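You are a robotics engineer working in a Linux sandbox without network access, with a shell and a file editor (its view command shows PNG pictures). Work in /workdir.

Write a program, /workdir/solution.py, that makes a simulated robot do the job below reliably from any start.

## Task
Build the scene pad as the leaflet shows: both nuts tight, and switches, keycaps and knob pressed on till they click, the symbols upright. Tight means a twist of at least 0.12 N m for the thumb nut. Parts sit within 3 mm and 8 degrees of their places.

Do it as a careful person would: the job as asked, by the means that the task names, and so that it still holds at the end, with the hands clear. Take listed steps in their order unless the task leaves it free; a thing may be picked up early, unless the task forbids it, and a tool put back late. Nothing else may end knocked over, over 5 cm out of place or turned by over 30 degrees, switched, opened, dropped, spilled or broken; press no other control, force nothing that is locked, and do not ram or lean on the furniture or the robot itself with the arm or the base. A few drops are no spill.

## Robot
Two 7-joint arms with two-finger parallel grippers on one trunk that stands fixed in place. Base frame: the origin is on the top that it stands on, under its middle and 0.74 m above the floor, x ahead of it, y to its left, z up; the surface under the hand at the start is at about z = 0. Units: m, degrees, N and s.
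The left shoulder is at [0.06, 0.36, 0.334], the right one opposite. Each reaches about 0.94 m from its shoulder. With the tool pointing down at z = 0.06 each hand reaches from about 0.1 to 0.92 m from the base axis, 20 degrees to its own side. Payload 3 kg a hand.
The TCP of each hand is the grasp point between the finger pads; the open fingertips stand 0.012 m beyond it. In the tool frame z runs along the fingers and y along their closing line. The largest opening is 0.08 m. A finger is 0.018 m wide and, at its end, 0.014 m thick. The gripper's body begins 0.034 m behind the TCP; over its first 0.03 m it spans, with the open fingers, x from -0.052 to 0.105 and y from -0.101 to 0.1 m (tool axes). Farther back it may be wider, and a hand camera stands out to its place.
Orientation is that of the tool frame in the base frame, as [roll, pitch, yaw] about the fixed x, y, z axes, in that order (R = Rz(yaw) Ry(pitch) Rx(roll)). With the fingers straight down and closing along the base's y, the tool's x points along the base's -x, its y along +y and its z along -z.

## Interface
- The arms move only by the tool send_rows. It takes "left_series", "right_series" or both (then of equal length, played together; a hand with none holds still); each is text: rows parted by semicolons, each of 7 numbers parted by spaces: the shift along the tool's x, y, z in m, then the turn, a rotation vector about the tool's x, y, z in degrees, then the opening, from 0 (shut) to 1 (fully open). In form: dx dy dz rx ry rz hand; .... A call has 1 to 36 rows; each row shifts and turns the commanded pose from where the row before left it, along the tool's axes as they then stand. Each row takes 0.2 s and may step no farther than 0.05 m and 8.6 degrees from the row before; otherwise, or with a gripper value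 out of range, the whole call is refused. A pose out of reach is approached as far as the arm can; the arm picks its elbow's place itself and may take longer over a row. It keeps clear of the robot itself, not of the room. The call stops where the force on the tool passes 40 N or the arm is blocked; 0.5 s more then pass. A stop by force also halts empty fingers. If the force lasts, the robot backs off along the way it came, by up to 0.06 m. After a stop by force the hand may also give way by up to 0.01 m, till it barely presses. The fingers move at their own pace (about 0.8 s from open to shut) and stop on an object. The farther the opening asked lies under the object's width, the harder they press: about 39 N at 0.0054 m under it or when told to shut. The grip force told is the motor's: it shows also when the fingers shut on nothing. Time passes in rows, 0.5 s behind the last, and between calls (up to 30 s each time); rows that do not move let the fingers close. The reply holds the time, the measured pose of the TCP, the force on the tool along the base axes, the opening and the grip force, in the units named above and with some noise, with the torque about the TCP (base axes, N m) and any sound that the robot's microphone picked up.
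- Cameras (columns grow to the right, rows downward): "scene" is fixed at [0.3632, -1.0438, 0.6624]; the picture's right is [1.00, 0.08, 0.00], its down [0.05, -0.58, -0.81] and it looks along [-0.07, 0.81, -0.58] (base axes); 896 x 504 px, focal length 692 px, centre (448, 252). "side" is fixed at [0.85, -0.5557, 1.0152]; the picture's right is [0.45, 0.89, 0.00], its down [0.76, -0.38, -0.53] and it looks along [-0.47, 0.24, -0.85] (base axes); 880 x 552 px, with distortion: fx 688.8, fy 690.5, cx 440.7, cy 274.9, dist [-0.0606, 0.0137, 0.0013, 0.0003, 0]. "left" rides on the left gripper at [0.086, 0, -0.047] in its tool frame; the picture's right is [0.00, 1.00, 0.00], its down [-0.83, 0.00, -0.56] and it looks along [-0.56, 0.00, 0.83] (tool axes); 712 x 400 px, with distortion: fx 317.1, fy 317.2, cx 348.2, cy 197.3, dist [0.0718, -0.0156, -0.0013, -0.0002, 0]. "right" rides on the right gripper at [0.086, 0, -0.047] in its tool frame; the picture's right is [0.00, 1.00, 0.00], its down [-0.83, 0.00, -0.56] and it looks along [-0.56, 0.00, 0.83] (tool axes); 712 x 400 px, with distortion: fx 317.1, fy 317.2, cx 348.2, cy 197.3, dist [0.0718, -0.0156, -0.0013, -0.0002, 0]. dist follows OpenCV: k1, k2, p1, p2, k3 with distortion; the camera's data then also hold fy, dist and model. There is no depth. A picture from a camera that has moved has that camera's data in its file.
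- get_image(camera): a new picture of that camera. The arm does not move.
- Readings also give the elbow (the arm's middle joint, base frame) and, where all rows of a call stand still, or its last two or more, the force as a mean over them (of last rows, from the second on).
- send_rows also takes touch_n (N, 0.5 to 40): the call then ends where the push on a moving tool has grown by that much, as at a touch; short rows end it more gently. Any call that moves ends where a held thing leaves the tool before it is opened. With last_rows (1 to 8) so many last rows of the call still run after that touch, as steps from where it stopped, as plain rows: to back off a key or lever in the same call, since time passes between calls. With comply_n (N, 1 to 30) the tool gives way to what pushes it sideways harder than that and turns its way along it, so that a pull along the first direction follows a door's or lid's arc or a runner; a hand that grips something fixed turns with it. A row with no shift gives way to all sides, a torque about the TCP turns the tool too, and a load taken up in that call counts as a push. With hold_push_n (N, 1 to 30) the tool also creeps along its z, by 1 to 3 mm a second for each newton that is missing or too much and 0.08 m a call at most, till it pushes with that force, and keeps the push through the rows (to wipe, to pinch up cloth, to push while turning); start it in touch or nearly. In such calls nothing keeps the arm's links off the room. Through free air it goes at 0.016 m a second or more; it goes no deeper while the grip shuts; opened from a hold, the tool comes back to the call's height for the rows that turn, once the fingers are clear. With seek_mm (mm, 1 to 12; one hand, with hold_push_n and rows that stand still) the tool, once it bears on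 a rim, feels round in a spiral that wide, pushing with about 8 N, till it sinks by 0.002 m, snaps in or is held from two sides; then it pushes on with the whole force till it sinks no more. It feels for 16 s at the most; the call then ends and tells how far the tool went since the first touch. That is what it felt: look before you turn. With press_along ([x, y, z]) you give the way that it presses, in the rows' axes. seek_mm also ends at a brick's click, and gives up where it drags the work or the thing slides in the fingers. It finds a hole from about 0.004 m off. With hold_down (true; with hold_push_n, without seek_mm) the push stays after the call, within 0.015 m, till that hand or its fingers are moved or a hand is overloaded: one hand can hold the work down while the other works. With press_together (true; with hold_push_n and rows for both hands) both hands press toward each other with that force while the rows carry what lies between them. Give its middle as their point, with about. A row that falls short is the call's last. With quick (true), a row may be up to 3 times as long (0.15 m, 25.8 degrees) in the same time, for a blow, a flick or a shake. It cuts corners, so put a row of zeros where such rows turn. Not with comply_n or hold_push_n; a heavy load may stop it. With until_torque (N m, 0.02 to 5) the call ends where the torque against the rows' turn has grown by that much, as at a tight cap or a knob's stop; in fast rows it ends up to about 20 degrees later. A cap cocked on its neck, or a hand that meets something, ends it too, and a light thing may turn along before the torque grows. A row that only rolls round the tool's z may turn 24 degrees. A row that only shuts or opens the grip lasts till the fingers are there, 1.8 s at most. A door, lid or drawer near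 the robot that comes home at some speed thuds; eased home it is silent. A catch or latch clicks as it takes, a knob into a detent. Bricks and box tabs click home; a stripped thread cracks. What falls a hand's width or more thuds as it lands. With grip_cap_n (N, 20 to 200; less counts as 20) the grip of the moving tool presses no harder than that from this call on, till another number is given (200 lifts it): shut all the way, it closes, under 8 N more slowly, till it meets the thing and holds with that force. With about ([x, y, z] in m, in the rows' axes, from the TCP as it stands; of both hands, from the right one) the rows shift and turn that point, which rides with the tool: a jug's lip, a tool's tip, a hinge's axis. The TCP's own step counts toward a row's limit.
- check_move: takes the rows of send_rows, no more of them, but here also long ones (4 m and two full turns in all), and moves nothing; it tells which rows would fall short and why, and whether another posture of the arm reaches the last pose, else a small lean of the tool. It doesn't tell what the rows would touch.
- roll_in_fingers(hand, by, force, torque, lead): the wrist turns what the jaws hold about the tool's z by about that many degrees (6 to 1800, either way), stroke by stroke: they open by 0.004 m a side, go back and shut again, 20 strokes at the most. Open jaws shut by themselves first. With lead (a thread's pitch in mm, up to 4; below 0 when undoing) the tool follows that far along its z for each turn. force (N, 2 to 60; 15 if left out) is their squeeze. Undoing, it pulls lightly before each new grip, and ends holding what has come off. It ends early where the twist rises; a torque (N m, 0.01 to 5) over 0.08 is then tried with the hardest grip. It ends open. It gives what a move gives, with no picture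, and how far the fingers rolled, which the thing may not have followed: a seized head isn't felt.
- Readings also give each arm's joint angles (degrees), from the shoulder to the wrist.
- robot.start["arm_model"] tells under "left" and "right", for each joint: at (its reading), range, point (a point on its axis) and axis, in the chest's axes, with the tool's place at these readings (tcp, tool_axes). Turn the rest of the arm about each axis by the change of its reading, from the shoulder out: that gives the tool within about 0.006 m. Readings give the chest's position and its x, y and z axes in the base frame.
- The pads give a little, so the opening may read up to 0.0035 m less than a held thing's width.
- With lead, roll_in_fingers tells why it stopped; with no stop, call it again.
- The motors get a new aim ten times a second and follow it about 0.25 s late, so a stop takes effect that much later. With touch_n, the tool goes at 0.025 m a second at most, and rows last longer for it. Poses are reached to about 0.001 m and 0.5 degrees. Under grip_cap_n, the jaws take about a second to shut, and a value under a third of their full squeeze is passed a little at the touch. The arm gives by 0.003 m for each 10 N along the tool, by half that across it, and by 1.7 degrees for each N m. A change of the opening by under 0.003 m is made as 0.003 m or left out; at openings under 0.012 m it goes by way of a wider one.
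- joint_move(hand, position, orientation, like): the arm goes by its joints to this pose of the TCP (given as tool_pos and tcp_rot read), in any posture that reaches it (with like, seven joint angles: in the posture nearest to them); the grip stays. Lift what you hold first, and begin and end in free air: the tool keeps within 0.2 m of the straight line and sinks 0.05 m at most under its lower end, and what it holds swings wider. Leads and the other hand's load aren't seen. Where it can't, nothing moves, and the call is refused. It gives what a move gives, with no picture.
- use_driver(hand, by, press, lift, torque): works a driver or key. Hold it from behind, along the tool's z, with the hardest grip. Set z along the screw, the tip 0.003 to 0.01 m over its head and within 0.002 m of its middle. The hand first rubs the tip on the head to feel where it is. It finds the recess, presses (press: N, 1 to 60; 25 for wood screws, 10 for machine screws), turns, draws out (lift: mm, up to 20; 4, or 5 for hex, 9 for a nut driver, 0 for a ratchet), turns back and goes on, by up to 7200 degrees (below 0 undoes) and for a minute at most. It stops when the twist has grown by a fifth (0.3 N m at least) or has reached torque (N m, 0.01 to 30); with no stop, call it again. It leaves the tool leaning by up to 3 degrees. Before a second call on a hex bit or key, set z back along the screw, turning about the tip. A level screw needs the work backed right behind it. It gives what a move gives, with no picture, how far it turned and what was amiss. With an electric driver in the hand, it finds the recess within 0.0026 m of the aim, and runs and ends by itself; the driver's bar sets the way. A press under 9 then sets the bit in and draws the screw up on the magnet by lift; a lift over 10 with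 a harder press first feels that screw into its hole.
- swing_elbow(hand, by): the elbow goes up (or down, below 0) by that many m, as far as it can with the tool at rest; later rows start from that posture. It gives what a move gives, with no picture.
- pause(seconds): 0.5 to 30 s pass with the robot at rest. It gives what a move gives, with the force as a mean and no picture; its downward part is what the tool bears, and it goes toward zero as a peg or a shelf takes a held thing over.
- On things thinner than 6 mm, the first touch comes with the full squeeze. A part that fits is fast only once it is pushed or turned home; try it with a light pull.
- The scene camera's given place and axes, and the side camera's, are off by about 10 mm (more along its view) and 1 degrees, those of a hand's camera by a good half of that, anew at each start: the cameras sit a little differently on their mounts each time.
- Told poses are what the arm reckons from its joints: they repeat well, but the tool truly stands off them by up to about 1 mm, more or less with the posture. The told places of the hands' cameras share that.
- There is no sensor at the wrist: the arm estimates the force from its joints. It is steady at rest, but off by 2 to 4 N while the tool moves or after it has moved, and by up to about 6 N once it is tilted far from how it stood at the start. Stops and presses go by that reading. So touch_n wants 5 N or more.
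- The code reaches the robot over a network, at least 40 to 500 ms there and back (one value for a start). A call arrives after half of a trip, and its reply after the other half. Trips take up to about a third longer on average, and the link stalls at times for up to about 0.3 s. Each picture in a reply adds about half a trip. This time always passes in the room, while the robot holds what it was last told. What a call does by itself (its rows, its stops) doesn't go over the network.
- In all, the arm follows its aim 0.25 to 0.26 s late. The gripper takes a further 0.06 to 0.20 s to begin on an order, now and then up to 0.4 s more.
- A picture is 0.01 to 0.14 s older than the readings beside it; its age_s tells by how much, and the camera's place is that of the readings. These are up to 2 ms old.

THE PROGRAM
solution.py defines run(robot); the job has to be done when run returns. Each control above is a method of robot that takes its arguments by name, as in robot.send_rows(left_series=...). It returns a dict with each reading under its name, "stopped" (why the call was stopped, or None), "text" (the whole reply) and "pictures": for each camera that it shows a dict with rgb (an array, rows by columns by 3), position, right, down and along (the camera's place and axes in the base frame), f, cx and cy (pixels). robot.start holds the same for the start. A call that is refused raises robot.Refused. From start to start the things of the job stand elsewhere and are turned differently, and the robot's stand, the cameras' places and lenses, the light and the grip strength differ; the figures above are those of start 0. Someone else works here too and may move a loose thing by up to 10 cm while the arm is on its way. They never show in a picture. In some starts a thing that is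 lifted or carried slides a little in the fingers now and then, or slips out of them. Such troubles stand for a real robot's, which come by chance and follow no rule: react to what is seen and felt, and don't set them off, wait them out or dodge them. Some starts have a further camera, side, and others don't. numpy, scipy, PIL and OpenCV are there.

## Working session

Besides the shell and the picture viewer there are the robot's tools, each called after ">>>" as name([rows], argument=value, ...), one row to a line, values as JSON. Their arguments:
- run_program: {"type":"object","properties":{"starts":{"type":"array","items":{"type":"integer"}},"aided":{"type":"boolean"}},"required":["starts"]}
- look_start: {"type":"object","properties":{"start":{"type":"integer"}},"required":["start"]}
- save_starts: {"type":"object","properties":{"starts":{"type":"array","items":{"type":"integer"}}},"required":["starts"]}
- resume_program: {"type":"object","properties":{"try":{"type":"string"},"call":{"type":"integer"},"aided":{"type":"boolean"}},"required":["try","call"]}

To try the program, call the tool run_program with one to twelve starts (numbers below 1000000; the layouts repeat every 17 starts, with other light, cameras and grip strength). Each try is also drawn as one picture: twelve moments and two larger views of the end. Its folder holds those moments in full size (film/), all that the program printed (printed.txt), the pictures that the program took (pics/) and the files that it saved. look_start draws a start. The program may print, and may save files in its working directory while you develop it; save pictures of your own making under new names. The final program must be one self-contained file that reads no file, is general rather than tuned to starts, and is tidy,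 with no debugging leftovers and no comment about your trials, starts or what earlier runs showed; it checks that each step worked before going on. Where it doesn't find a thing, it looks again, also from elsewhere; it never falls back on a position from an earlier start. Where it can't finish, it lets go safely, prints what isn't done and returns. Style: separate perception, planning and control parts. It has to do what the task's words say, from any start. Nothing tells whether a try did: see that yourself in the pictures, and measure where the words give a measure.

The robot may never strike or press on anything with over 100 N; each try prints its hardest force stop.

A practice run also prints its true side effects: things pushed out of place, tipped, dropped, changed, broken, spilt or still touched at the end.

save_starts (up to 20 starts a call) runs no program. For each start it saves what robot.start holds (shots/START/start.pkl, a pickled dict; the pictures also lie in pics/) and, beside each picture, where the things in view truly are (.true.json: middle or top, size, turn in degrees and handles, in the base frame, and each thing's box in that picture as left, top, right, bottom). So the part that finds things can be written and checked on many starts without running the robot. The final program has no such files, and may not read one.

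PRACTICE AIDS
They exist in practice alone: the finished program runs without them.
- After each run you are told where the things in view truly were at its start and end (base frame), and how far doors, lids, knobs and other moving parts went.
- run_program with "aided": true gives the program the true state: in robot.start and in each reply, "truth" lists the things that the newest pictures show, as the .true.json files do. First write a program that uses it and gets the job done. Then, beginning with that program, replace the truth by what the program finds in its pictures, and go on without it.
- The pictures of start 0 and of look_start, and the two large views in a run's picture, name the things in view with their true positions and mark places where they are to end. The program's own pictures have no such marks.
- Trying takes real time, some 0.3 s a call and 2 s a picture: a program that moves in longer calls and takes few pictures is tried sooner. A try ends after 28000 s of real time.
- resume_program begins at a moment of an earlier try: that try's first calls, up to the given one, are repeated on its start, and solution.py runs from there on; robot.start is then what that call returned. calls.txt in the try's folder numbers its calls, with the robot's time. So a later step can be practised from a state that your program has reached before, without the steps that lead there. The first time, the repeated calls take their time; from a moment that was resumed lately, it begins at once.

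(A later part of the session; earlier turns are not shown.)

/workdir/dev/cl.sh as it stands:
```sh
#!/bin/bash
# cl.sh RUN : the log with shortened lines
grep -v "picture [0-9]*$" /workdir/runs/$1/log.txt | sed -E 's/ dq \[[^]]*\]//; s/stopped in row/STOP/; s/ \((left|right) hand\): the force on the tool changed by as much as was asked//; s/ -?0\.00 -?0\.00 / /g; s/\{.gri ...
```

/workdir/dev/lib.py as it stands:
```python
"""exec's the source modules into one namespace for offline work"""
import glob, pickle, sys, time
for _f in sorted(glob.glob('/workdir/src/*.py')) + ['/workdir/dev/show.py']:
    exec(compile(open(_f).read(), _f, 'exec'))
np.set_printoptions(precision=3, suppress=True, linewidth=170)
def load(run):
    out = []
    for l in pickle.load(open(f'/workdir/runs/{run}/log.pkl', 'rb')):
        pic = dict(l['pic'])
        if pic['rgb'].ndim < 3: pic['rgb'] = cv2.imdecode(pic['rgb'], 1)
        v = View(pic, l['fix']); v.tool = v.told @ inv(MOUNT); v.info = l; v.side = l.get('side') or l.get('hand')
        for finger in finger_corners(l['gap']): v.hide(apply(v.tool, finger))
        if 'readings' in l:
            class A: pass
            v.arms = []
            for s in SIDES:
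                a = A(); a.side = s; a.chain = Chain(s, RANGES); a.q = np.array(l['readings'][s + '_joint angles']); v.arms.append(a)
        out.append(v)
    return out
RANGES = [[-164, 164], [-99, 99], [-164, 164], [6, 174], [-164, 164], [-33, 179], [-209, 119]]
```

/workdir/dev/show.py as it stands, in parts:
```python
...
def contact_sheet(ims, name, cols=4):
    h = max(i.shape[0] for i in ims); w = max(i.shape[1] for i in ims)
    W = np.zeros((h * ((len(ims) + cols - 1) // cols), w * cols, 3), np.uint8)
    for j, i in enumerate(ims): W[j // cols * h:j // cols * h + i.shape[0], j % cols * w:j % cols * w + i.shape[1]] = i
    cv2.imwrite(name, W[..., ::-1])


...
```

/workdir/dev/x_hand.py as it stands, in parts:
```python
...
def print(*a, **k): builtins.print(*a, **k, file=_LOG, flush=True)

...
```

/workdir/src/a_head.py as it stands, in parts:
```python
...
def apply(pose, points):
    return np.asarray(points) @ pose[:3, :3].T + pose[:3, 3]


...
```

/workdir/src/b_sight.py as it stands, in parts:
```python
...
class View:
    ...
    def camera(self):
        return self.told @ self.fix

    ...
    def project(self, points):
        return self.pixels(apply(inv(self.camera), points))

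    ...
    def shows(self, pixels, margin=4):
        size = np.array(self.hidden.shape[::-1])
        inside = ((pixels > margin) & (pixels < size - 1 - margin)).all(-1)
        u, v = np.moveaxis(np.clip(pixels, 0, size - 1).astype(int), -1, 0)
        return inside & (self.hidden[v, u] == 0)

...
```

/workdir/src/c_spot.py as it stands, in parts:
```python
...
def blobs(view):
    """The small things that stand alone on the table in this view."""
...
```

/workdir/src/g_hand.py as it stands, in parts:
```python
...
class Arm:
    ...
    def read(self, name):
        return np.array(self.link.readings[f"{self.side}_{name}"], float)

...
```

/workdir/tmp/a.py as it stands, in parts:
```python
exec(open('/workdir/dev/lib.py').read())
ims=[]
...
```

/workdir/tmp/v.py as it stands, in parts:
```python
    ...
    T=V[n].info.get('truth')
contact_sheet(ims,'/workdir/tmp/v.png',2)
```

```bash
cd /workdir; bash dev/cl.sh 031_start4 260 | sed -n '112,130p;335,352p;585,620p' | sed -E 's/ q \[[^]]*\]//'
```

```text
> examine (plate [386.90 -1.60 8.00 | 78.00]) 
< outlook (left [ 50.798 6.974 2.734 138.821 -0.59 34.215 99. ]) 0.1s
 #90 151.1 l joint [352.5 -35.9 159.6] [-179.7 0.1 -135.2] F [-1.9 -1.1 0.5] Mz -0.06 gap 59.8 
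 discover plate 22 [383.72 -5.91 11.71 | 0.38 -0.08 -98.93] 0.99/166 from [387.20 -1.48 8.00 | 84.00]
< examine [383.72 -5.91 11.71 | 0.38 -0.08 -98.93] 0.3s
< find [383.72 -5.91 11.71 | 0.38 -0.08 -98.93] 0.3s
< to_seat (Plan(26 l [-22.00 0.00 12.90 | 180.00 0.00 180.00]) Plan(51 l [22.00 -0.00 12.90 | 180.00 0.00 -0.00]) Plan(196 r [22.00 -0.00 12.90 | 180.00 0.00 -0.00]) ..4) 0.1s
> take (plate [383.72 -5.91 11.71 | 0.38 -0.08 -98.93] Plan(26 l [-22.00 0.00 12.90 | 180.00 0.00 180.00])) 
 #92 156.0 l joint [386.7 15.8 95.1] [179.7 0.2 81.0] F [-2.1 0.8 -0.3] Mz -0.13 gap 59.8 
 #93 157.0 l 1 rows grip [386.8 15.7 95.2] [179.7 0.2 81.1] F [-2.1 0.7 -0.3] Mz -0.14 gap 69.8 
 fit locate plate_edges [23] [383.42 -6.73 13.30 | -0.23 0.14 -98.97] 0.92/162 moved [0.87 -0.16 1.59 | -0.61 0.22 -0.04]
 #95 158.7 l 4 rows [386.6 14.8 44.6] [-179.7 0.1 81.1] F [-1.4 -0.6 2.3] Mz 0.02 gap 69.8 
 fit locate plate_edges [24] [383.48 -6.80 13.10 | -0.17 -0.06 -98.96] 1.00/138 moved [0.06 0.06 -0.20 | 0.06 -0.20 0.01]
 #97 160.6 l 5 rows [386.8 14.5 41.2] [-179.7 -0.4 81.1] F [-1.9 -1.3 -2.1] Mz -0.02 gap 69.8 
 #98 163.8 l 15 rows {'touch_n': 5.0} [386.8 14.6 29.7] [-179.7 -0.4 81.1] F [-1.8 -1.4 0.3] Mz -0.11 gap 69.8 STOP 13
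< touch True 0.0s
! SETBACK in take the fingers met something at the plate
> recover () 
 #99 165.4 l 5 rows [386.8 14.2 83.8] [-179.7 -0.4 81.1] F [-1.7 -1.5 1.1] Mz -0.19 gap 69.8 
 fit <genexpr> nut_edges [47] [433.67 -505.28 0.53 | 0.68] 0.92/36 moved [-0.77 -0.01 0.53 | 0.53]
 #212 514.2 r 5 rows [433.5 -505.7 29.0] [179.9 -0.1 -179.5] F [2.0 0.7 2.7] Mz -0.18 gap 29.9 
 #213 518.4 r 18 rows {'touch_n': 5.0} [433.4 -505.6 12.6] [179.9 -0.1 -179.5] F [1.7 1.0 2.3] Mz -0.08 gap 29.9 STOP 17
< touch True 0.0s
 #214 519.4 r 2 rows [433.4 -505.6 13.7] [179.9 -0.1 -179.5] F [1.6 1.5 2.2] Mz -0.18 gap 29.9 
 #215 520.8 r 1 rows grip [433.4 -505.6 13.6] [179.9 -0.1 -179.5] F [1.5 1.5 2.6] Mz -0.18 gap 16.7 
 #216 522.2 r 4 rows [433.5 -505.5 25.3] [179.9 -0.1 -179.5] F [1.2 -0.5 0.2] Mz -0.08 gap 16.7 
 #217 523.9 r 5 rows [433.0 -505.4 84.2] [179.9 -0.2 -179.5] F [0.3 0.7 2.2] Mz -0.16 gap 16.7 
 fit watch_hold nut_edges [48] [433.30 -505.08 71.17 | -0.00 0.10 0.69] 0.00/0 moved [0.00 | -0.00] in hand [0.51 -0.00 13.40 | -179.99 -0.02 179.87]
 fit watch_hold nut_edges [48] [433.30 -505.08 71.17 | -0.00 0.10 0.69] 0.00/0 moved [0.00 | -0.00] in hand [0.51 -0.00 13.40 | -179.99 -0.02 179.87]
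 fit watch_hold nut_edges [48] [433.30 -505.08 69.17 | -0.00 0.10 0.69] 0.00/0 moved [-0.00 | -0.00] in hand [0.50 0.00 15.40 | -179.99 -0.02 179.87]
 fit watch_hold nut_edges [48] [433.30 -505.08 67.17 | -0.00 0.10 0.69] 0.00/3 moved [0.00 | -0.00] in hand [0.50 0.00 17.40 | -179.99 -0.02 179.87]
 fit watch_hold nut_edges [48] [433.30 -505.08 65.17 | -0.00 0.10 0.69] 0.00/6 moved [0.00 | -0.00] in hand [0.50 0.00 19.40 | -179.99 -0.02 179.87]
 fit watch_hold nut_edges [48] [433.30 -505.08 63.17 | -0.00 0.10 0.69] 0.00/8 moved [0.00 | -0.00] in hand [0.49 0.00 21.40 | -179.99 -0.02 179.87]
 fit watch_hold nut_edges [48] [433.30 -505.08 61.17 | -0.00 0.10 0.69] 0.00/10 moved [0.00 | -0.00] in hand [0.49 0.00 23.40 | -179.99 -0.02 179.87]
 fit watch_hold nut_edges [48] [433.30 -505.08 59.17 | -0.00 0.10 0.69] 0.00/11 moved [0.00 | -0.00] in hand [0.49 0.00 25.40 | -179.99 -0.02 179.87]
! SETBACK in take the nut doesn't sit well in the fingers
> recover () 
 fit watch_hold switch_edges [73] [292.44 -225.14 23.27 | -2.93 -0.20 0.75] 0.39/38 moved [0.11 0.00 -0.47 | -2.85 0.10 0.41] in hand [-0.66 0.26 24.69 | 175.53 -0.29 -90.89]
 fit watch_hold switch_edges [73] [291.81 -225.26 20.77 | 0.95 -2.17 -1.67] 0.48/56 moved [-0.51 -0.11 -0.97 | 1.01 -1.87 -2.01] in hand [-0.47 0.91 27.18 | 179.39 1.74 -88.53]
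 fit watch_hold switch_edges [73] [292.32 -225.01 20.45 | 0.29 -0.37 0.36] 0.30/50 moved [0.00 0.13 0.70 | 0.37 -0.07 0.02] in hand [-0.71 0.40 27.52 | 178.75 -0.12 -90.51]
 fit watch_hold switch_edges [73] [292.18 -225.07 18.15 | -0.32 -0.83 0.49] 0.04/51 moved [-0.14 0.06 0.41 | -0.24 -0.53 0.15] in hand [-0.58 0.56 29.81 | 178.14 0.34 -90.65]
 fit watch_hold switch_edges [73] [292.57 -225.17 15.56 | 0.15 0.27 1.28] 0.18/45 moved [0.24 -0.03 -0.19 | 0.23 0.56 0.95] in hand [-0.42 0.20 32.40 | 178.62 -0.77 -91.42]
 fit watch_hold switch_edges [73] [292.56 -224.95 15.37 | -0.35 0.29 1.29] 0.18/45 moved [0.25 0.19 1.62 | -0.27 0.58 0.95] in hand [-0.63 0.20 32.60 | 178.11 -0.79 -91.42]
 fit track_pad built_edges [73] [274.68 -243.06 0.98 | 0.06 -0.18 -89.78] 0.82/67 moved [0.42 0.12 0.22 | 0.06 -0.18 -0.06]
 #344 882.2 l 5 rows [293.7 -226.6 52.4] [178.2 0.8 -88.4] F [-2.5 0.0 0.0] Mz -0.08 gap 14.4 
 #345 883.8 l 5 rows [293.6 -226.6 52.6] [178.2 0.8 -88.4] F [-0.9 0.5 0.0] Mz -0.01 gap 14.4 
 #346 886.4 l 10 rows {'touch_n': 5.0} [293.8 -226.5 42.3] [178.2 0.8 -88.4] F [-0.2 -1.5 2.9] Mz -0.03 gap 14.4 
< touch False 0.0s
 #347 887.5 l 1 rows grip [293.8 -226.4 42.3] [178.2 0.8 -88.4] F [-0.2 -1.5 3.0] Mz -0.02 gap 21.4 
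> press_top (play switch) 
 #348 888.9 l 4 rows [293.3 -226.6 56.1] [178.2 0.8 -88.4] F [0.4 -1.2 -0.3] Mz -0.21 gap 21.4 
 #349 890.3 l 1 rows grip [293.2 -226.6 55.9] [178.2 0.8 -88.4] F [0.5 -1.2 -0.3] Mz -0.21 gap 0.0 
 #350 892.0 l 5 rows [292.5 -225.4 53.1] [179.8 -0.4 -89.9] F [-0.4 -0.5 1.9] Mz 0.05 gap 0.0 
 #351 894.5 l 10 rows {'touch_n': 5.0} [292.6 -225.2 45.8] [179.8 -0.4 -89.9] F [-1.1 -1.7 0.9] Mz -0.11 gap 0.0 STOP 9
< touch True 0.0s
 #352 895.7 l 3 rows [292.6 -225.3 45.6] [179.8 -0.4 -89.9] F [-1.7 0.0 4.4] Mz -0.11 gap 0.0 
 #353 896.9 l 3 rows [292.6 -225.3 45.6] [179.8 -0.4 -89.9] F [-2.0 1.0 6.9] Mz -0.11 gap 0.0 
 #354 898.1 l 3 rows [292.6 -225.3 45.5] [179.8 -0.4 -89.9] F [-2.5 2.1 9.2] Mz -0.11 gap 0.0 
 #355 899.4 l 3 rows [292.6 -225.3 45.4] [179.8 -0.4 -89.9] F [-3.3 4.3 13.6] Mz -0.11 gap 0.0 
 #356 900.6 l 3 rows [292.6 -225.3 45.4] [179.8 -0.4 -89.9] F [-3.7 5.4 15.9] Mz -0.11 gap 0.0 
 #357 901.8 l 3 rows [292.7 -225.4 45.3] [179.8 -0.4 -89.9] F [-4.6 7.5 20.3] Mz -0.11 gap 0.0 
 #358 903.1 l 3 rows [292.7 -225.4 45.3] [179.8 -0.4 -89.9] F [-5.0 8.8 22.6] Mz -0.11 gap 0.0 
 #359 904.4 l 3 rows [292.7 -225.4 45.3] [179.8 -0.4 -89.9] F [-5.8 11.0 27.1] Mz -0.11 gap 0.0 
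 #360 905.6 l 3 rows [292.6 -225.5 45.4] [179.8 -0.4 -89.9] F [-6.3 12.2 29.5] Mz -0.11 gap 0.0 
 #361 906.8 l 3 rows [292.6 -225.5 45.4] [179.8 -0.4 -89.9] F [-6.6 13.2 31.6] Mz -0.11 gap 0.0 
 #362 908.1 l 3 rows [292.7 -225.5 45.4] [179.9 -0.4 -89.9] F [-7.3 15.2 36.0] Mz -0.11 gap 0.0 
 #363 909.3 l 3 rows [292.7 -225.6 45.4] [179.9 -0.4 -89.9] F [-7.2 15.1 35.9] Mz -0.11 gap 0.0 
 #364 910.2 l 3 rows [292.3 -225.9 45.9] [179.8 -0.4 -89.9] F [-2.8 -1.6 4.4] Mz 0.01 gap 0.0 STOP 2 (left hand): the force on the tool passed its limit at 44 N (the readings are from after the stop); the commanded pose is now the 
 #365 911.2 l 2 rows [292.3 -225.9 45.9] [179.9 -0.4 -89.9] F [-2.9 -1.5 4.3] Mz 0.01 gap 0.0 
< press (False 0.0462) 0.0s
< press_top (False 0.0023) 0.1s
> is_home (play switch) 
 #366 912.6 l 4 rows [293.1 -225.0 83.7] [179.9 -0.4 -89.9] F [-1.8 -1.6 0.5] Mz -0.22 gap 0.0 
```

```bash
cd /workdir; for s in 0 4; do echo == $s; bash dev/cl.sh 031_start$s 300 | sed -E 's/ q \[[^]]*\]//' | grep -B2 "heard: \(snap\|click\)\|^< press (False" | grep -v "^--" | cut -c1-150 | grep -v "^<\|^>" | awk '{print}' | sed -E 's/\[-?1(79|80)[^]]*\]//' ; done | head -90
```

```text
== 0
 #85 149.6 l 3 rows [327.0 -222.3 31.0]  F [-0.7 2.1 10.2] Mz -0.07 gap 10.8 
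 #86 150.8 l 2 rows [327.1 -222.2 30.9]  F [-0.1 -1.0 7.8] Mz -0.05 gap 10.8 
 #118 200.3 l 3 rows [285.7 -179.0 28.1]  F [-0.5 1.9 8.9] Mz -0.21 gap 57.2 
 #119 201.4 l 2 rows [285.7 -178.8 28.1]  F [0.3 0.1 3.9] Mz -0.18 gap 57.2 
 #337 880.6 l 3 rows [287.3 -145.7 43.8]  F [-1.0 2.4 13.3] Mz -0.18 gap 0.0 
 #338 881.9 l 3 rows [287.5 -146.1 43.6]  F [-1.2 2.8 15.1] Mz -0.17 gap 0.0 
 #339 883.2 l 3 rows [287.2 -145.6 42.8]  F [-3.3 7.4 18.3] Mz 0.00 gap 0.0 heard: snap
 #380 944.0 l 3 rows [303.1 -163.8 44.3]  F [-1.7 2.9 10.1] Mz -0.18 gap 0.0 
 #381 945.3 l 3 rows [303.3 -163.9 44.1]  F [-1.9 2.4 13.7] Mz -0.17 gap 0.0 
 #382 946.6 l 3 rows [303.1 -163.5 42.9]  F [-2.2 4.9 15.1] Mz -0.05 gap 0.0 heard: snap
 #420 1002.2 l 3 rows [319.1 -182.3 43.9]  F [-1.5 1.2 13.1] Mz -0.05 gap 0.0 
 #421 1003.5 l 3 rows [319.3 -182.6 43.5]  F [-1.8 1.8 14.6] Mz -0.07 gap 0.0 
 #422 1004.8 l 3 rows [319.0 -182.3 42.9]  F [-2.5 5.1 17.4] Mz -0.04 gap 0.0 heard: snap
 #460 1059.4 l 3 rows [261.1 -168.9 44.0]  F [-0.1 0.8 8.3] Mz 0.01 gap 0.0 
 #461 1060.7 l 3 rows [261.5 -169.4 43.7]  F [-0.3 0.9 12.1] Mz 0.02 gap 0.0 
 #462 1062.0 l 3 rows [261.2 -168.9 42.8]  F [0.2 4.1 14.8] Mz -0.09 gap 0.0 heard: snap
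 #523 1160.8 l 3 rows [276.2 -187.5 44.0]  F [-1.6 4.3 14.8] Mz 0.05 gap 0.0 
 #524 1162.1 l 3 rows [276.4 -187.9 43.9]  F [-1.8 4.2 16.8] Mz 0.06 gap 0.0 
 #525 1163.4 l 3 rows [276.3 -187.4 43.0]  F [-2.2 5.8 20.0] Mz -0.04 gap 0.0 heard: snap
 #588 1275.0 l 3 rows [293.4 -205.1 44.1]  F [-1.9 3.2 13.4] Mz -0.01 gap 0.0 
 #589 1276.3 l 3 rows [293.5 -205.7 43.8]  F [-2.0 3.6 15.4] Mz -0.02 gap 0.0 
 #590 1277.7 l 3 rows [293.1 -205.4 42.9]  F [-3.0 6.0 18.9] Mz -0.11 gap 0.0 heard: snap
 #645 1375.3 l 3 rows [286.9 -146.2 41.6]  F [-1.3 4.2 13.0] Mz -0.02 gap 16.9 
 #646 1376.7 l 3 rows [286.9 -146.2 41.6]  F [-1.8 5.3 15.3] Mz -0.03 gap 16.9 
 #647 1378.0 l 3 rows [286.7 -146.0 40.5]  F [-1.7 7.0 17.6] Mz 0.08 gap 16.9 heard: snap
 #708 1482.2 l 3 rows [301.7 -162.7 41.0]  F [-2.1 6.5 22.5] Mz -0.01 gap 16.9 
 #709 1483.5 l 3 rows [302.0 -163.1 40.2]  F [-2.6 7.9 26.2] Mz 0.01 gap 16.9 
 #710 1484.8 l 3 rows [301.5 -162.7 38.9]  F [-3.0 8.7 25.4] Mz -0.08 gap 16.9 heard: snap
 #742 1532.7 r 3 rows [318.7 -180.7 42.0]  F [-0.9 -1.1 10.4] Mz 0.18 gap 16.9 
 #743 1534.0 r 3 rows [318.4 -180.6 40.9]  F [-1.4 -1.8 7.2] Mz 0.09 gap 16.9 heard: snap
 #784 1597.1 l 3 rows [259.3 -169.1 40.6]  F [-0.7 7.9 28.3] Mz -0.13 gap 16.9 
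 #785 1598.4 l 3 rows [259.3 -169.2 40.2]  F [-1.1 8.6 30.3] Mz -0.03 gap 16.9 
 #786 1599.7 l 3 rows [259.8 -169.2 37.3]  F [-0.9 7.7 28.9] Mz -0.10 gap 17.3 heard: snap
 #839 1686.2 l 3 rows [274.5 -185.4 41.8]  F [-2.6 6.2 16.5] Mz -0.04 gap 16.9 
 #840 1687.5 l 3 rows [274.5 -185.4 41.8]  F [-2.9 7.2 18.9] Mz -0.05 gap 16.9 
 #841 1688.8 l 3 rows [274.8 -185.1 40.7]  F [-2.9 8.5 20.4] Mz -0.17 gap 16.9 heard: snap
 #887 1753.4 l 3 rows [292.9 -206.1 34.8]  F [1.0 3.1 2.3] Mz -0.17 gap 17.3 STOP 2 (left hand): the force on the tool passed its li
 #888 1754.5 l 2 rows [293.0 -206.2 34.7]  F [1.0 2.9 2.9] Mz -0.06 gap 16.9 
 #905 1779.4 l 3 rows [289.8 -205.3 50.8]  F [-2.9 1.5 5.3] Mz -0.07 gap 0.0 STOP 2 (left hand): the force on the tool passed its li
 #906 1780.5 l 2 rows [290.3 -204.7 51.0]  F [-0.9 0.6 2.3] Mz -0.07 gap 0.0 
== 4
 #84 143.3 l 3 rows [275.5 -288.6 28.6]  F [-3.5 3.3 10.7] Mz -0.14 gap 10.8 
 #85 144.4 l 2 rows [275.5 -288.6 28.6]  F [-2.7 0.7 6.4] Mz 0.07 gap 10.8 
 #134 218.3 l 3 rows [275.4 -228.1 28.7]  F [-5.1 2.2 9.6] Mz 0.15 gap 57.1 
 #135 219.3 l 2 rows [275.4 -228.1 28.7]  F [-4.2 0.1 5.2] Mz -0.05 gap 57.1 
 #314 843.8 l 3 rows [292.7 -203.2 43.8]  F [-5.7 5.1 22.2] Mz 0.01 gap 0.0 
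 #315 845.0 l 3 rows [292.7 -203.1 43.7]  F [-4.9 3.9 23.7] Mz 0.00 gap 0.0 
 #316 846.2 l 3 rows [292.7 -202.8 43.1]  F [-6.7 8.0 27.9] Mz 0.02 gap 0.0 heard: snap
 #364 910.2 l 3 rows [292.3 -225.9 45.9]  F [-2.8 -1.6 4.4] Mz 0.01 gap 0.0 STOP 2 (left hand): the force on the tool passed its lim
 #365 911.2 l 2 rows [292.3 -225.9 45.9]  F [-2.9 -1.5 4.3] Mz 0.01 gap 0.0 
 #421 994.6 l 3 rows [293.4 -252.1 43.7]  F [-3.1 6.2 19.4] Mz -0.02 gap 0.0 
 #422 995.8 l 3 rows [293.4 -251.9 43.7]  F [-3.9 6.3 21.5] Mz -0.01 gap 0.0 
 #423 996.5 l 3 rows [293.1 -251.7 43.6]  F [-0.8 0.2 0.4] Mz -0.19 gap 0.0 heard: snap / STOP 1 (left hand): the force on the tool 
 #496 1108.9 l 3 rows [258.2 -202.7 44.3]  F [-2.0 -0.9 10.2] Mz -0.07 gap 0.0 
 #497 1110.1 l 3 rows [258.5 -203.4 43.8]  F [-2.2 1.5 13.7] Mz -0.22 gap 0.0 
 #498 1111.4 l 3 rows [258.3 -202.9 43.2]  F [-2.8 3.2 15.4] Mz -0.24 gap 0.0 heard: snap
 #566 1219.4 l 3 rows [258.4 -227.6 44.3]  F [-1.1 2.2 16.8] Mz -0.02 gap 0.0 
 #567 1220.6 l 3 rows [258.5 -227.7 44.3]  F [-1.4 2.5 18.7] Mz -0.02 gap 0.0 
 #568 1221.8 l 3 rows [258.6 -227.9 43.0]  F [-1.7 6.3 20.4] Mz -0.07 gap 0.0 heard: snap
 #630 1318.5 l 3 rows [258.3 -251.1 44.4]  F [0.5 0.8 9.2] Mz -0.11 gap 0.0 
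 #631 1319.8 l 3 rows [258.6 -252.0 43.9]  F [-1.5 2.6 12.9] Mz -0.15 gap 0.0 
 #632 1321.0 l 3 rows [258.1 -251.4 43.2]  F [-2.0 4.6 15.1] Mz -0.14 gap 0.0 heard: snap
 #697 1414.8 l 3 rows [292.6 -203.6 33.1]  F [-6.1 12.0 36.8] Mz 0.04 gap 17.1 
 #698 1416.5 l 5 rows [292.5 -203.3 33.4]  F [-2.1 2.7 16.8] Mz 0.05 gap 17.1 
 #716 1442.8 l 3 rows [293.3 -204.1 51.2]  F [-0.6 -0.2 1.0] Mz -0.15 gap 0.0 STOP 2 (left hand): the force on the tool passed its l
 #717 1443.8 l 2 rows [293.4 -204.1 51.1]  F [-0.9 0.3 2.4] Mz -0.15 gap 0.0 
```

```bash
cd /workdir; cat > dev/vm.py <<'E'
exec(open('/workdir/dev/lib.py').read())
# vm.py RUN n.. : close-ups of the lower middle of pictures (the held part)
V=load(sys.argv[1]); ims=[]
for n in map(int,sys.argv[2:]):
    im=cv2.resize(V[n].rgb[200:400,218:478],None,fx=2,fy=2,interpolation=cv2.INTER_CUBIC).clip(0,255).astype(np.uint8).copy(); cv2.putText(im,str(n),(5,20),0,0.7,(255,255,0),2); ims.append(im)
contact_sheet(ims,'/workdir/tmp/v.png',3)
E
bash dev/cl.sh 031_start4 200 | sed -n '560,586p' | sed -E 's/ q \[[^]]*\]//' | cut -c1-190; python dev/vm.py 031_start4 48 70 71 72 73 74
```

```text
 #330 866.3 l 2 rows [346.9 -312.8 16.1] [179.7 0.0 -52.2] F [-1.8 -0.7 2.8] Mz -0.13 gap 27.2 
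 #331 867.7 l 1 rows grip [346.9 -312.8 16.0] [179.7 0.0 -52.2] F [-1.9 -0.8 2.9] Mz -0.12 gap 14.4 
 #332 869.1 l 4 rows [346.8 -312.9 27.7] [179.7 0.0 -52.2] F [-1.9 0.3 0.9] Mz -0.25 gap 14.4 
 #333 870.8 l 5 rows [346.8 -313.0 84.8] [179.7 0.0 -52.2] F [-2.2 2.0 1.3] Mz -0.25 gap 14.4 
 fit watch_hold switch_edges [70] [345.95 -312.19 69.05 | 0.05 -0.03 37.79] 0.60/35 moved [-0.65 0.77 0.03 | 0.01 0.00 0.03] in hand [-0.72 0.65 15.77 | -179.82 0.32 -89.97]
> insert (play switch [-18.00 17.50 15.60 | 90.00]) 
 #335 872.8 l 6 rows [293.5 -224.9 85.6] [-179.9 -0.5 -89.8] F [-1.6 -1.0 1.6] Mz -0.12 gap 14.4 
 fit watch_hold switch_edges [71] [293.32 -223.86 69.82 | -0.40 -0.45 0.30] 0.60/35 moved [0.06 -0.22 -0.00 | 0.02 -0.00 0.03] in hand [-0.50 0.59 15.77 | -179.80 0.32 -90.01]
 fit track_pad built_edges [71] [275.00 -242.98 0.91 | 0.17 -0.09 -89.73] 0.91/117 moved [0.11 -0.15 -0.28 | 0.17 -0.09 0.02]
 #337 874.1 l 2 rows [292.8 -226.0 85.6] [179.6 -0.4 -89.8] F [-1.9 -1.0 -0.8] Mz -0.16 gap 14.4 
 #338 875.3 l 3 rows [293.0 -226.1 53.9] [179.6 -0.5 -89.7] F [-2.5 -0.9 2.0] Mz -0.15 gap 14.4 
 #339 876.7 l 4 rows [293.2 -225.8 41.4] [179.6 -0.4 -89.7] F [-0.3 1.1 2.7] Mz -0.10 gap 14.4 
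 fit watch_hold switch_edges [72] [292.32 -224.58 25.70 | -0.28 0.04 0.41] 0.37/35 moved [-0.02 -0.02 0.01 | 0.02 -0.00 0.08] in hand [-0.48 0.61 15.76 | -179.78 0.32 -90.09]
 fit watch_hold switch_edges [72] [292.36 -224.50 26.02 | 1.62 0.06 0.26] 0.46/35 moved [0.02 0.05 0.34 | 1.93 0.02 -0.07] in hand [-0.55 0.57 15.44 | -177.88 0.30 -89.94]
 fit watch_hold switch_edges [72] [292.34 -224.30 25.75 | 1.17 -0.06 0.55] 0.40/35 moved [0.00 0.24 2.07 | 1.47 -0.11 0.23] in hand [-0.75 0.59 15.70 | -178.33 0.43 -90.24]
 fit watch_hold switch_edges [72] [292.23 -224.50 22.06 | -0.48 -0.31 0.28] 0.22/37 moved [-0.10 0.06 0.38 | -0.18 -0.35 -0.05] in hand [-0.59 0.67 19.40 | -179.99 0.67 -89.96]
 fit watch_hold switch_edges [72] [292.53 -224.39 19.23 | -2.11 0.56 0.79] 0.48/44 moved [0.19 0.17 -0.45 | -1.81 0.51 0.48] in hand [-0.72 0.36 22.22 | 178.38 -0.19 -90.49]
 fit watch_hold switch_edges [72] [292.63 -224.59 16.87 | -4.67 0.69 1.03] 0.41/44 moved [0.29 -0.03 -0.81 | -4.37 0.64 0.71] in hand [-0.54 0.24 24.58 | 175.83 -0.32 -90.72]
 fit watch_hold switch_edges [72] [292.44 -224.66 15.15 | 1.69 0.32 0.73] 0.17/42 moved [0.10 -0.11 -0.54 | 1.99 0.27 0.41] in hand [-0.48 0.42 26.31 | -177.81 0.05 -90.42]
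 fit watch_hold switch_edges [72] [291.69 -224.47 14.24 | -0.95 0.13 0.77] 0.25/51 moved [-0.65 0.08 0.56 | -0.65 0.08 0.45] in hand [-0.68 1.17 27.22 | 179.54 0.24 -90.46]
 fit track_pad built_edges [72] [274.55 -242.63 0.76 | 0.23 0.06 -89.72] 0.84/69 moved [-0.35 -0.45 -0.14 | 0.23 0.06 0.01]
 #341 878.6 l 5 rows [291.3 -227.0 47.6] [-179.4 2.1 -90.2] F [-3.5 1.1 1.2] Mz -0.04 gap 14.4 
 #342 880.2 l 5 rows [292.3 -227.1 47.6] [-179.6 1.6 -90.2] F [-1.4 0.3 1.9] Mz -0.01 gap 14.4 
 fit watch_hold switch_edges [73] [292.32 -225.20 25.73 | -0.10 -0.31 0.54] 0.32/37 moved [0.00 -0.06 -0.02 | -0.02 -0.01 0.20] in hand [-0.66 0.36 22.24 | 178.36 -0.18 -90.69]
 fit watch_hold switch_edges [73] [292.33 -225.28 25.27 | 4.17 -0.15 0.28] 0.22/37 moved [0.00 -0.14 -0.48 | 4.24 0.14 -0.06] in hand [-0.57 0.36 22.70 | -177.38 -0.33 -90.42]
 fit watch_hold switch_edges [73] [292.44 -225.14 23.27 | -2.93 -0.20 0.75] 0.39/38 moved [0.11 0.00 -0.47 | -2.85 0.10 0.41] in hand [-0.66 0.26 24.69 | 175.53 -0.29 -90.89]
 fit watch_hold switch_edges [73] [291.81 -225.26 20.77 | 0.95 -2.17 -1.67] 0.48/56 moved [-0.51 -0.11 -0.97 | 1.01 -1.87 -2.01] in hand [-0.47 0.91 27.18 | 179.39 1.74 -88.53]
```

View /workdir/tmp/v.png

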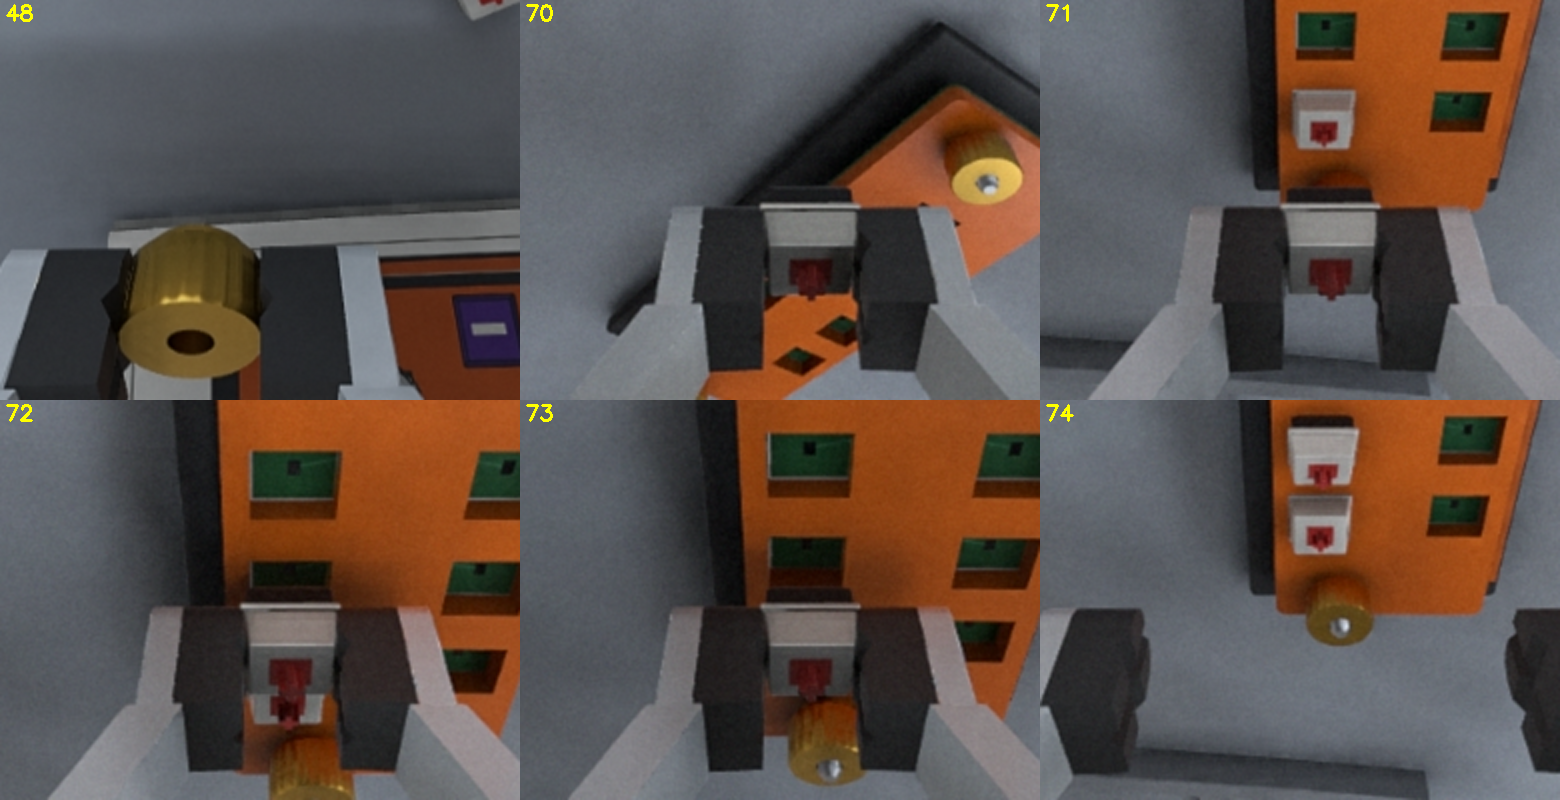

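```bash
cd /workdir; cat > dev/sl.sh <<'E'
#!/bin/bash
# sl.sh RUN [width]: the log without joint angles and plain orientations
bash /workdir/dev/cl.sh $1 400 | sed -E 's/ q \[[^]]*\]//; s/ Mz -?[0-9.]+//; s/\{.touch_n.: ([0-9.]+)\}/touch\1/; s/ \((left|right) hand\): the force on the tool passed its limit/ LIMIT/; s/\(the readings are.*//; s/ moved \[[^]]*\] in hand/ in hand/' | cut -c1-${2:-170}
E
bash dev/sl.sh 031_start4 | sed -n '1195,1258p' | awk 'NR<16 || NR>30'; echo; bash dev/sl.sh 031_start0 | awk '/> insert \(minus cap/,/> is_home/' | grep -v "^ fit watch_hold.* 0\.[0-4][0-9]/" | awk 'NR<26 || NR>34' | head -50
```

```text
 #666 1374.6 l 2 rows [349.8 -124.9 13.6] [-179.8 -0.1 -0.7] F [-1.7 -0.8 1.6] gap 29.9 
 #667 1376.5 l 1 rows grip [349.8 -124.9 13.4] [-179.8 -0.1 -0.7] F [-1.7 -0.9 1.6] gap 16.9 
 #668 1377.9 l 4 rows [349.6 -124.6 25.4] [-179.8 -0.1 -0.6] F [0.0 -1.4 -0.7] gap 16.9 
 #669 1379.5 l 5 rows [349.4 -124.5 85.2] [-179.8 -0.1 -0.6] F [-0.6 2.1 0.9] gap 16.9 
 fit watch_hold cap_edges record [127] [348.31 -124.62 72.06 | 0.01 0.03 -0.26] 0.87/38 in hand [-1.22 0.56 13.05 | 179.89 -0.15 -0.34]
> insert (record cap [-42.00 17.50 27.10 | 180.00]) 
 #671 1383.0 l 13 rows [291.9 -200.8 85.3] [-179.9 -0.2 89.5] F [-0.7 -0.1 0.3] gap 16.9 
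 fit watch_hold cap_edges record [128] [292.77 -201.43 72.77 | 0.00 0.02 89.85] 0.68/38 in hand [-1.23 0.66 13.07 | 179.89 -0.12 -0.29]
 fit track_pad built_edges [128] [275.47 -243.59 1.62 | 0.05 0.09 -89.77] 0.77/219 moved [-0.17 0.17 0.34 | 0.05 0.09 -0.01]
 #673 1384.3 l 2 rows [292.0 -200.8 84.3] [-179.8 -0.2 89.5] F [-1.3 0.5 -0.7] gap 16.9 
 #674 1385.5 l 3 rows [292.1 -200.1 60.8] [-179.8 -0.2 89.5] F [-1.8 0.0 2.1] gap 16.9 
 #675 1387.0 l 4 rows [291.9 -200.0 48.4] [-179.8 -0.2 89.5] F [-1.5 0.9 0.0] gap 16.9 
 fit watch_hold cap_edges record [129] [292.94 -200.67 36.07 | -0.01 -0.00 89.76] 0.81/37 in hand [-1.17 0.66 13.08 | 179.89 -0.09 -0.23]
 fit track_pad built_edges [129] [275.51 -243.58 1.71 | -0.19 -0.02 -89.80] 0.85/123 moved [-0.01 0.04 0.09 | -0.19 -0.02 -0.02]
 #677 1388.8 l 5 rows [291.7 -201.6 48.4] [-179.8 -0.2 90.0] F [-0.9 -0.2 1.5] gap 16.9 
 #692 1408.7 l 3 rows [292.5 -203.4 34.3] [180.0 0.3 90.0] F [-4.3 6.0 24.6] gap 17.3 
 #693 1409.9 l 3 rows [292.5 -203.4 33.2] [-179.9 0.4 90.0] F [-3.8 6.0 25.0] gap 17.1 
 #694 1411.2 l 3 rows [292.5 -203.5 33.1] [-179.9 0.4 90.1] F [-4.3 7.6 27.8] gap 17.1 
 #695 1412.4 l 3 rows [292.5 -203.5 33.1] [-179.9 0.4 90.0] F [-5.2 9.9 32.2] gap 17.1 
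 #696 1413.6 l 3 rows [292.5 -203.6 33.1] [-179.9 0.4 90.0] F [-5.6 11.0 34.5] gap 17.1 
 #697 1414.8 l 3 rows [292.6 -203.6 33.1] [-179.9 0.4 90.0] F [-6.1 12.0 36.8] gap 17.1 
 #698 1416.5 l 5 rows [292.5 -203.3 33.4] [180.0 0.3 90.0] F [-2.1 2.7 16.8] gap 17.1 
< press (False 0.0339) 0.1s
 #699 1419.4 l 1 rows grip [292.1 -202.8 34.8] [180.0 0.3 90.0] F [-2.3 -1.8 2.6] gap 23.0 
> press_top (record cap) 
 #700 1421.4 l 7 rows [292.0 -200.9 52.4] [179.9 -0.2 90.0] F [-1.0 -0.3 0.1] gap 23.0 
 #701 1422.9 l 1 rows grip [291.9 -200.9 52.3] [179.9 -0.2 90.0] F [-0.9 -0.4 0.1] gap 0.0 
 #702 1424.5 l 5 rows [292.8 -202.6 59.4] [-179.6 -0.3 90.0] F [-1.7 -0.4 1.8] gap 0.0 
 #703 1427.1 l 10 rows touch5.0 [292.8 -202.7 51.2] [-179.6 -0.3 90.0] F [-2.7 1.8 2.1] gap 0.0 STOP 10
< touch True 0.0s
 #704 1428.3 l 3 rows [292.8 -202.9 51.1] [-179.6 -0.3 90.0] F [-2.8 1.8 4.1] gap 0.0 
 #705 1429.6 l 3 rows [292.9 -203.1 51.0] [-179.6 -0.3 90.0] F [-3.8 4.3 8.8] gap 0.0 
 #706 1430.8 l 3 rows [292.9 -203.1 51.0] [-179.6 -0.3 90.0] F [-4.3 5.4 11.0] gap 0.0 
 #707 1432.0 l 3 rows [293.0 -203.2 50.9] [-179.6 -0.4 90.0] F [-5.1 7.5 15.5] gap 0.0 
 #708 1433.2 l 3 rows [293.1 -203.2 50.9] [-179.6 -0.4 90.0] F [-5.5 8.5 17.8] gap 0.0 
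 #709 1434.5 l 3 rows [293.0 -203.6 50.9] [-179.7 -0.3 90.1] F [-4.6 9.5 21.7] gap 0.0 
 #710 1435.7 l 3 rows [293.2 -203.5 50.8] [-179.6 -0.3 90.0] F [-6.6 9.1 23.8] gap 0.0 
 #711 1436.9 l 3 rows [293.1 -203.5 50.8] [-179.7 -0.2 90.1] F [-5.8 10.1 27.6] gap 0.0 
 #712 1438.1 l 3 rows [293.2 -203.6 50.7] [-179.7 -0.2 90.1] F [-6.2 11.1 29.8] gap 0.0 
 #713 1439.4 l 3 rows [293.2 -203.6 50.7] [-179.7 -0.3 90.1] F [-7.0 13.1 34.3] gap 0.0 
 #714 1440.6 l 3 rows [293.3 -203.7 50.7] [-179.7 -0.3 90.1] F [-7.4 14.0 36.5] gap 0.0 
 #715 1441.9 l 3 rows [293.3 -203.7 50.7] [-179.7 -0.3 90.1] F [-7.4 14.0 36.5] gap 0.0 
 #716 1442.8 l 3 rows [293.3 -204.1 51.2] [-179.6 -0.4 90.1] F [-0.6 -0.2 1.0] gap 0.0 STOP 2 LIMIT at 41 N 
 #717 1443.8 l 2 rows [293.4 -204.1 51.1] [-179.7 -0.2 90.1] F [-0.9 0.3 2.4] gap 0.0 
< press (False 0.0520) 0.1s
< press_top (False 0.0008) 0.1s
> is_home (record cap) 
 #718 1445.2 l 4 rows [293.3 -203.6 83.0] [-179.7 -0.3 90.1] F [-2.5 0.0 -0.9] gap 0.0 
 #719 1446.7 l 1 rows grip [293.3 -203.6 83.0] [-179.6 -0.3 90.1] F [-2.5 0.0 -0.9] gap 59.8 

> insert (minus cap [6.00 -17.50 27.10 | 0.00]) 
 #861 1719.4 l 12 rows [292.3 -204.6 85.2] [-179.7 -1.6 132.1] F [0.0 -0.8 -0.7] gap 16.9 
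 fit watch_hold cap_edges minus [167] [291.96 -205.26 73.68 | 0.35 0.80 -48.28] 0.63/38 in hand [0.05 -0.00 11.66 | -179.35 0.92 -179.65]
 fit track_pad built_edges [167] [299.99 -188.17 1.47 | -0.00 0.07 -48.80] 0.73/204 moved [0.34 -0.02 0.68 | -0.00 0.07 -0.10]
 #863 1720.9 l 2 rows [292.0 -203.9 85.9] [-179.1 -0.9 131.6] F [0.6 -0.7 -0.7] gap 16.9 
 #864 1722.2 l 3 rows [291.2 -204.0 60.5] [-179.1 -0.9 131.6] F [-0.7 -0.6 -0.8] gap 16.9 
 #865 1723.7 l 4 rows [291.4 -204.1 48.3] [-179.1 -0.9 131.6] F [0.5 -0.2 -1.5] gap 16.9 
 fit watch_hold cap_edges minus [168] [291.00 -204.75 36.57 | -0.21 -0.00 -48.68] 0.76/38 in hand [0.06 -0.02 11.61 | -179.37 0.95 -179.75]
 fit track_pad built_edges [168] [300.11 -188.40 1.43 | -0.25 -0.41 -48.93] 0.74/156 moved [0.25 -0.06 -0.04 | -0.25 -0.41 -0.13]
 #867 1725.8 l 5 rows [290.7 -202.8 47.2] [-179.5 -0.6 131.1] F [0.4 -0.5 -0.9] gap 16.9 
 #868 1727.6 l 5 rows [291.3 -203.6 47.5] [-178.8 -0.5 131.6] F [-0.4 -0.1 -0.9] gap 16.9 
 #869 1729.9 l 8 rows touch5.0 [291.6 -203.8 41.1] [-178.8 -0.5 131.6] F [1.2 1.3 0.9] gap 16.9 STOP 8
< touch True 0.0s
 #870 1731.2 l 3 rows [291.8 -203.9 41.1] [-178.8 -0.4 131.6] F [1.2 1.8 2.9] gap 16.9 
 #871 1732.5 l 3 rows [291.9 -204.0 41.0] [-178.8 -0.4 131.6] F [0.3 3.7 7.3] gap 16.9 
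 #872 1733.8 l 3 rows [291.9 -204.0 41.0] [-178.9 -0.4 131.6] F [-0.4 5.2 9.8] gap 16.9 
 #873 1735.2 l 3 rows [291.9 -204.1 41.0] [-178.9 -0.4 131.6] F [-1.2 7.5 14.5] gap 16.9 
 #874 1736.5 l 3 rows [291.9 -204.1 40.9] [-178.9 -0.4 131.6] F [-1.7 8.5 16.8] gap 16.9 
 #875 1737.8 l 3 rows [291.9 -204.2 40.9] [-178.9 -0.4 131.7] F [-0.6 10.4 20.9] gap 16.9 
 #876 1739.1 l 3 rows [291.9 -204.2 40.8] [-178.9 -0.3 131.7] F [-0.7 11.4 23.0] gap 16.9 
 #877 1740.5 l 3 rows [291.7 -204.3 40.4] [-178.9 -0.2 131.7] F [-1.3 12.6 25.0] gap 16.9 
 #878 1741.8 l 3 rows [291.7 -204.3 40.2] [-178.8 -0.1 131.7] F [-1.7 12.2 28.7] gap 16.9 
 #879 1743.1 l 3 rows [292.1 -204.5 39.7] [-178.8 0.0 131.7] F [-1.9 12.5 30.1] gap 16.9 
 #880 1744.4 l 3 rows [292.3 -204.7 38.4] [-178.8 0.0 131.7] F [-1.9 12.6 30.7] gap 16.9 
 #881 1745.7 l 3 rows [292.3 -204.9 37.9] [-178.7 -0.1 131.6] F [-3.1 14.1 33.0] gap 16.9 
> press_top (minus cap) 
 #890 1758.1 l 7 rows [293.0 -206.1 61.1] [-179.0 0.2 131.7] F [1.9 -1.0 -0.7] gap 23.0 
 #891 1759.4 l 1 rows grip [293.0 -206.1 61.1] [-179.0 0.2 131.7] F [1.8 -1.0 -0.4] gap 0.0 
 #892 1761.2 l 5 rows [290.5 -203.6 60.5] [-179.4 0.5 131.2] F [1.0 -1.9 0.5] gap 0.0 
 #893 1763.9 l 10 rows touch5.0 [290.5 -203.2 51.0] [-179.4 0.5 131.2] F [0.2 -1.0 1.2] gap 0.0 
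< touch False 0.0s
 #894 1765.2 l 3 rows [290.7 -203.4 50.9] [-179.4 0.6 131.2] F [-0.2 -0.2 4.2] gap 0.0 
 #895 1766.5 l 3 rows [290.7 -203.5 50.8] [-179.4 0.5 131.2] F [-0.9 1.3 6.9] gap 0.0 
 #896 1767.8 l 3 rows [290.7 -203.6 50.8] [-179.4 0.5 131.2] F [-1.8 3.2 11.4] gap 0.0 
 #897 1769.1 l 3 rows [290.7 -203.7 50.7] [-179.4 0.5 131.2] F [-2.1 4.4 13.8] gap 0.0 
 #898 1770.5 l 3 rows [290.7 -203.6 50.7] [-179.4 0.6 131.1] F [-2.5 4.1 17.3] gap 0.0 
 #899 1771.8 l 3 rows [291.0 -204.2 50.8] [-179.4 0.5 131.1] F [-3.3 7.2 20.4] gap 0.0 
 #900 1773.1 l 3 rows [291.0 -204.1 50.8] [-179.4 0.6 131.1] F [-3.3 6.2 21.9] gap 0.0 
 #901 1774.4 l 3 rows [291.0 -204.2 50.7] [-179.4 0.6 131.1] F [-4.0 8.5 26.4] gap 0.0 
 #902 1775.7 l 3 rows [291.0 -204.3 50.7] [-179.4 0.6 131.1] F [-4.4 9.1 28.5] gap 0.0 
 #903 1777.0 l 3 rows [291.0 -204.3 50.6] [-179.4 0.6 131.1] F [-5.1 11.1 32.9] gap 0.0 
 #904 1778.4 l 3 rows [291.0 -204.4 50.6] [-179.4 0.6 131.1] F [-5.5 12.0 35.1] gap 0.0 
 #905 1779.4 l 3 rows [289.8 -205.3 50.8] [-179.4 0.5 131.0] F [-2.9 1.5 5.3] gap 0.0 STOP 2 LIMIT at 42 N 
 #906 1780.5 l 2 rows [290.3 -204.7 51.0] [-179.3 0.6 131.1] F [-0.9 0.6 2.3] gap 0.0 
< press (False 0.0507) 0.0s
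< press_top (False -0.0004) 0.1s
> is_home (minus cap) 
```

```bash
cd /workdir; python - <<'E'
import json,glob
for s in (0,):
    for f in glob.glob(f'shots/{s}/pics/*scene*.true.json'):
        t=json.load(open(f)); 
        print(type(t), (t if isinstance(t,list) else t.get('things',t))[:1] if isinstance(t,list) else list(t.keys()))
E
ls shots | tr '\n' ' '; grep -l knob shots/*/pics/*.true.json | head -30 | tr '\n' ' '; grep -h -o '.\{0,10\}knob.\{0,200\}' shots/0/pics/*.true.json | head -3; for r in runs/0[23]*; do echo -n "$(basename $r):$(grep -c 'picture' $r/log.txt 2>/dev/null) "; done
```

```text
<class 'dict'> ['time_s', 'things']
0 1 10 11 12 13 14 15 16 2 3 4 5 6 7 8 9 shots/1/pics/000_left.true.json shots/1/pics/000_right.true.json shots/1/pics/000_scene.true.json shots/1/pics/000_side.true.json shots/14/pics/000_left.true.json shots/14/pics/000_right.true.json shots/14/pics/000_scene.true.json shots/14/pics/000_side.true.json shots/16/pics/000_left.true.json shots/16/pics/000_right.true.json shots/16/pics/000_scene.true.json shots/16/pics/000_side.true.json shots/9/pics/000_left.true.json shots/9/pics/000_right.true.json shots/9/pics/000_scene.true.json 020_start0:3 021_start0:0 022_start0:0 022_start1:0 022_start10:6 022_start11:0 022_start2:6 022_start3:6 022_start4:6 022_start5:6 022_start6:6 022_start7:6 022_start8:0 022_start9:6 023_start0:6 023_start1:6 023_start10:6 023_start11:6 023_start12:7 023_start13:6 023_start15:6 023_start2:5 023_start4:6 023_start6:6 023_start8:7 023_start9:6 024_start0:9 025_start0:2 025_start3:2 025_start8:2 025_start9:2 026_start0:91 026_start9:16 027_start0:51 027_start9:2 028_start0:27 028_start2:27 028_start4:23 028_start8:20 029_start0:27 029_start2:26 029_start4:65 029_start8:53 030_start4:0 031_start0:301 031_start2:174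 031_start4:199 031_start8:116 
```

```bash
cd /workdir; cat > dev/t_knob0.py <<'E'
exec(open('/workdir/dev/lib.py').read())
ims=[]
for run in sys.argv[1:]:
    V=load(run)
    # knob place from blobs
    pts=[]
    for v in V:
        if 0.1<v.camera[2,3]<0.35:
            pts+=[b.place for b in blobs(v) if b.name=='knob' and b.distance<0.33]
        if len(pts)>12: break
    if not pts: print(run,'none'); continue
    pts=np.array(pts); c=pts[(cdist(pts,pts)<0.012).sum(1).argmax()]; c=pts[norm(pts-c,axis=1)<0.012].mean(0)
    cand=[]
    for n,v in enumerate(V):
        p=v.project(c+[0,0,0.008]); loc=apply(inv(v.camera),c)
        if loc[2]>0.03 and v.shows(p,25): cand.append((norm(loc),n,p))
    cand.sort(key=lambda x:x[0]); print(run,c,[(n,round(d,2)) for d,n,_ in cand[:6]])
    for d,n,p in cand[:6]:
        r=int(6/d); u,w=p.astype(int)
        im=cv2.getRectSubPix(V[n].rgb,(2*r,2*r),(float(u),float(w))); im=cv2.resize(im,(250,250),interpolation=cv2.INTER_CUBIC).clip(0,255).astype(np.uint8).copy()
        cv2.putText(im,'%s %d %.2f'%(run[-7:],n,d),(3,14),0,0.45,(255,255,0),1); ims.append(im)
contact_sheet(ims,'/workdir/tmp/v.png',6)
E
python dev/t_knob0.py 031_start0 031_start2 031_start4 031_start8
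```

```text
031_start0 [ 0.275 -0.494  0.   ] [(120, np.float64(0.15)), (118, np.float64(0.15)), (232, np.float64(0.16)), (277, np.float64(0.16)), (279, np.float64(0.16)), (234, np.float64(0.16))]
031_start2 [ 0.057 -0.278  0.   ] [(40, np.float64(0.26)), (45, np.float64(0.26)), (46, np.float64(0.26)), (71, np.float64(0.26)), (41, np.float64(0.27)), (76, np.float64(0.27))]
031_start4 [ 0.367 -0.375  0.   ] [(69, np.float64(0.1)), (85, np.float64(0.13)), (110, np.float64(0.14)), (67, np.float64(0.14)), (70, np.float64(0.15)), (68, np.float64(0.15))]
031_start8 [0.202 0.104 0.   ] [(28, np.float64(0.16)), (5, np.float64(0.24)), (31, np.float64(0.24)), (14, np.float64(0.25)), (3, np.float64(0.25)), (11, np.float64(0.25))]
```

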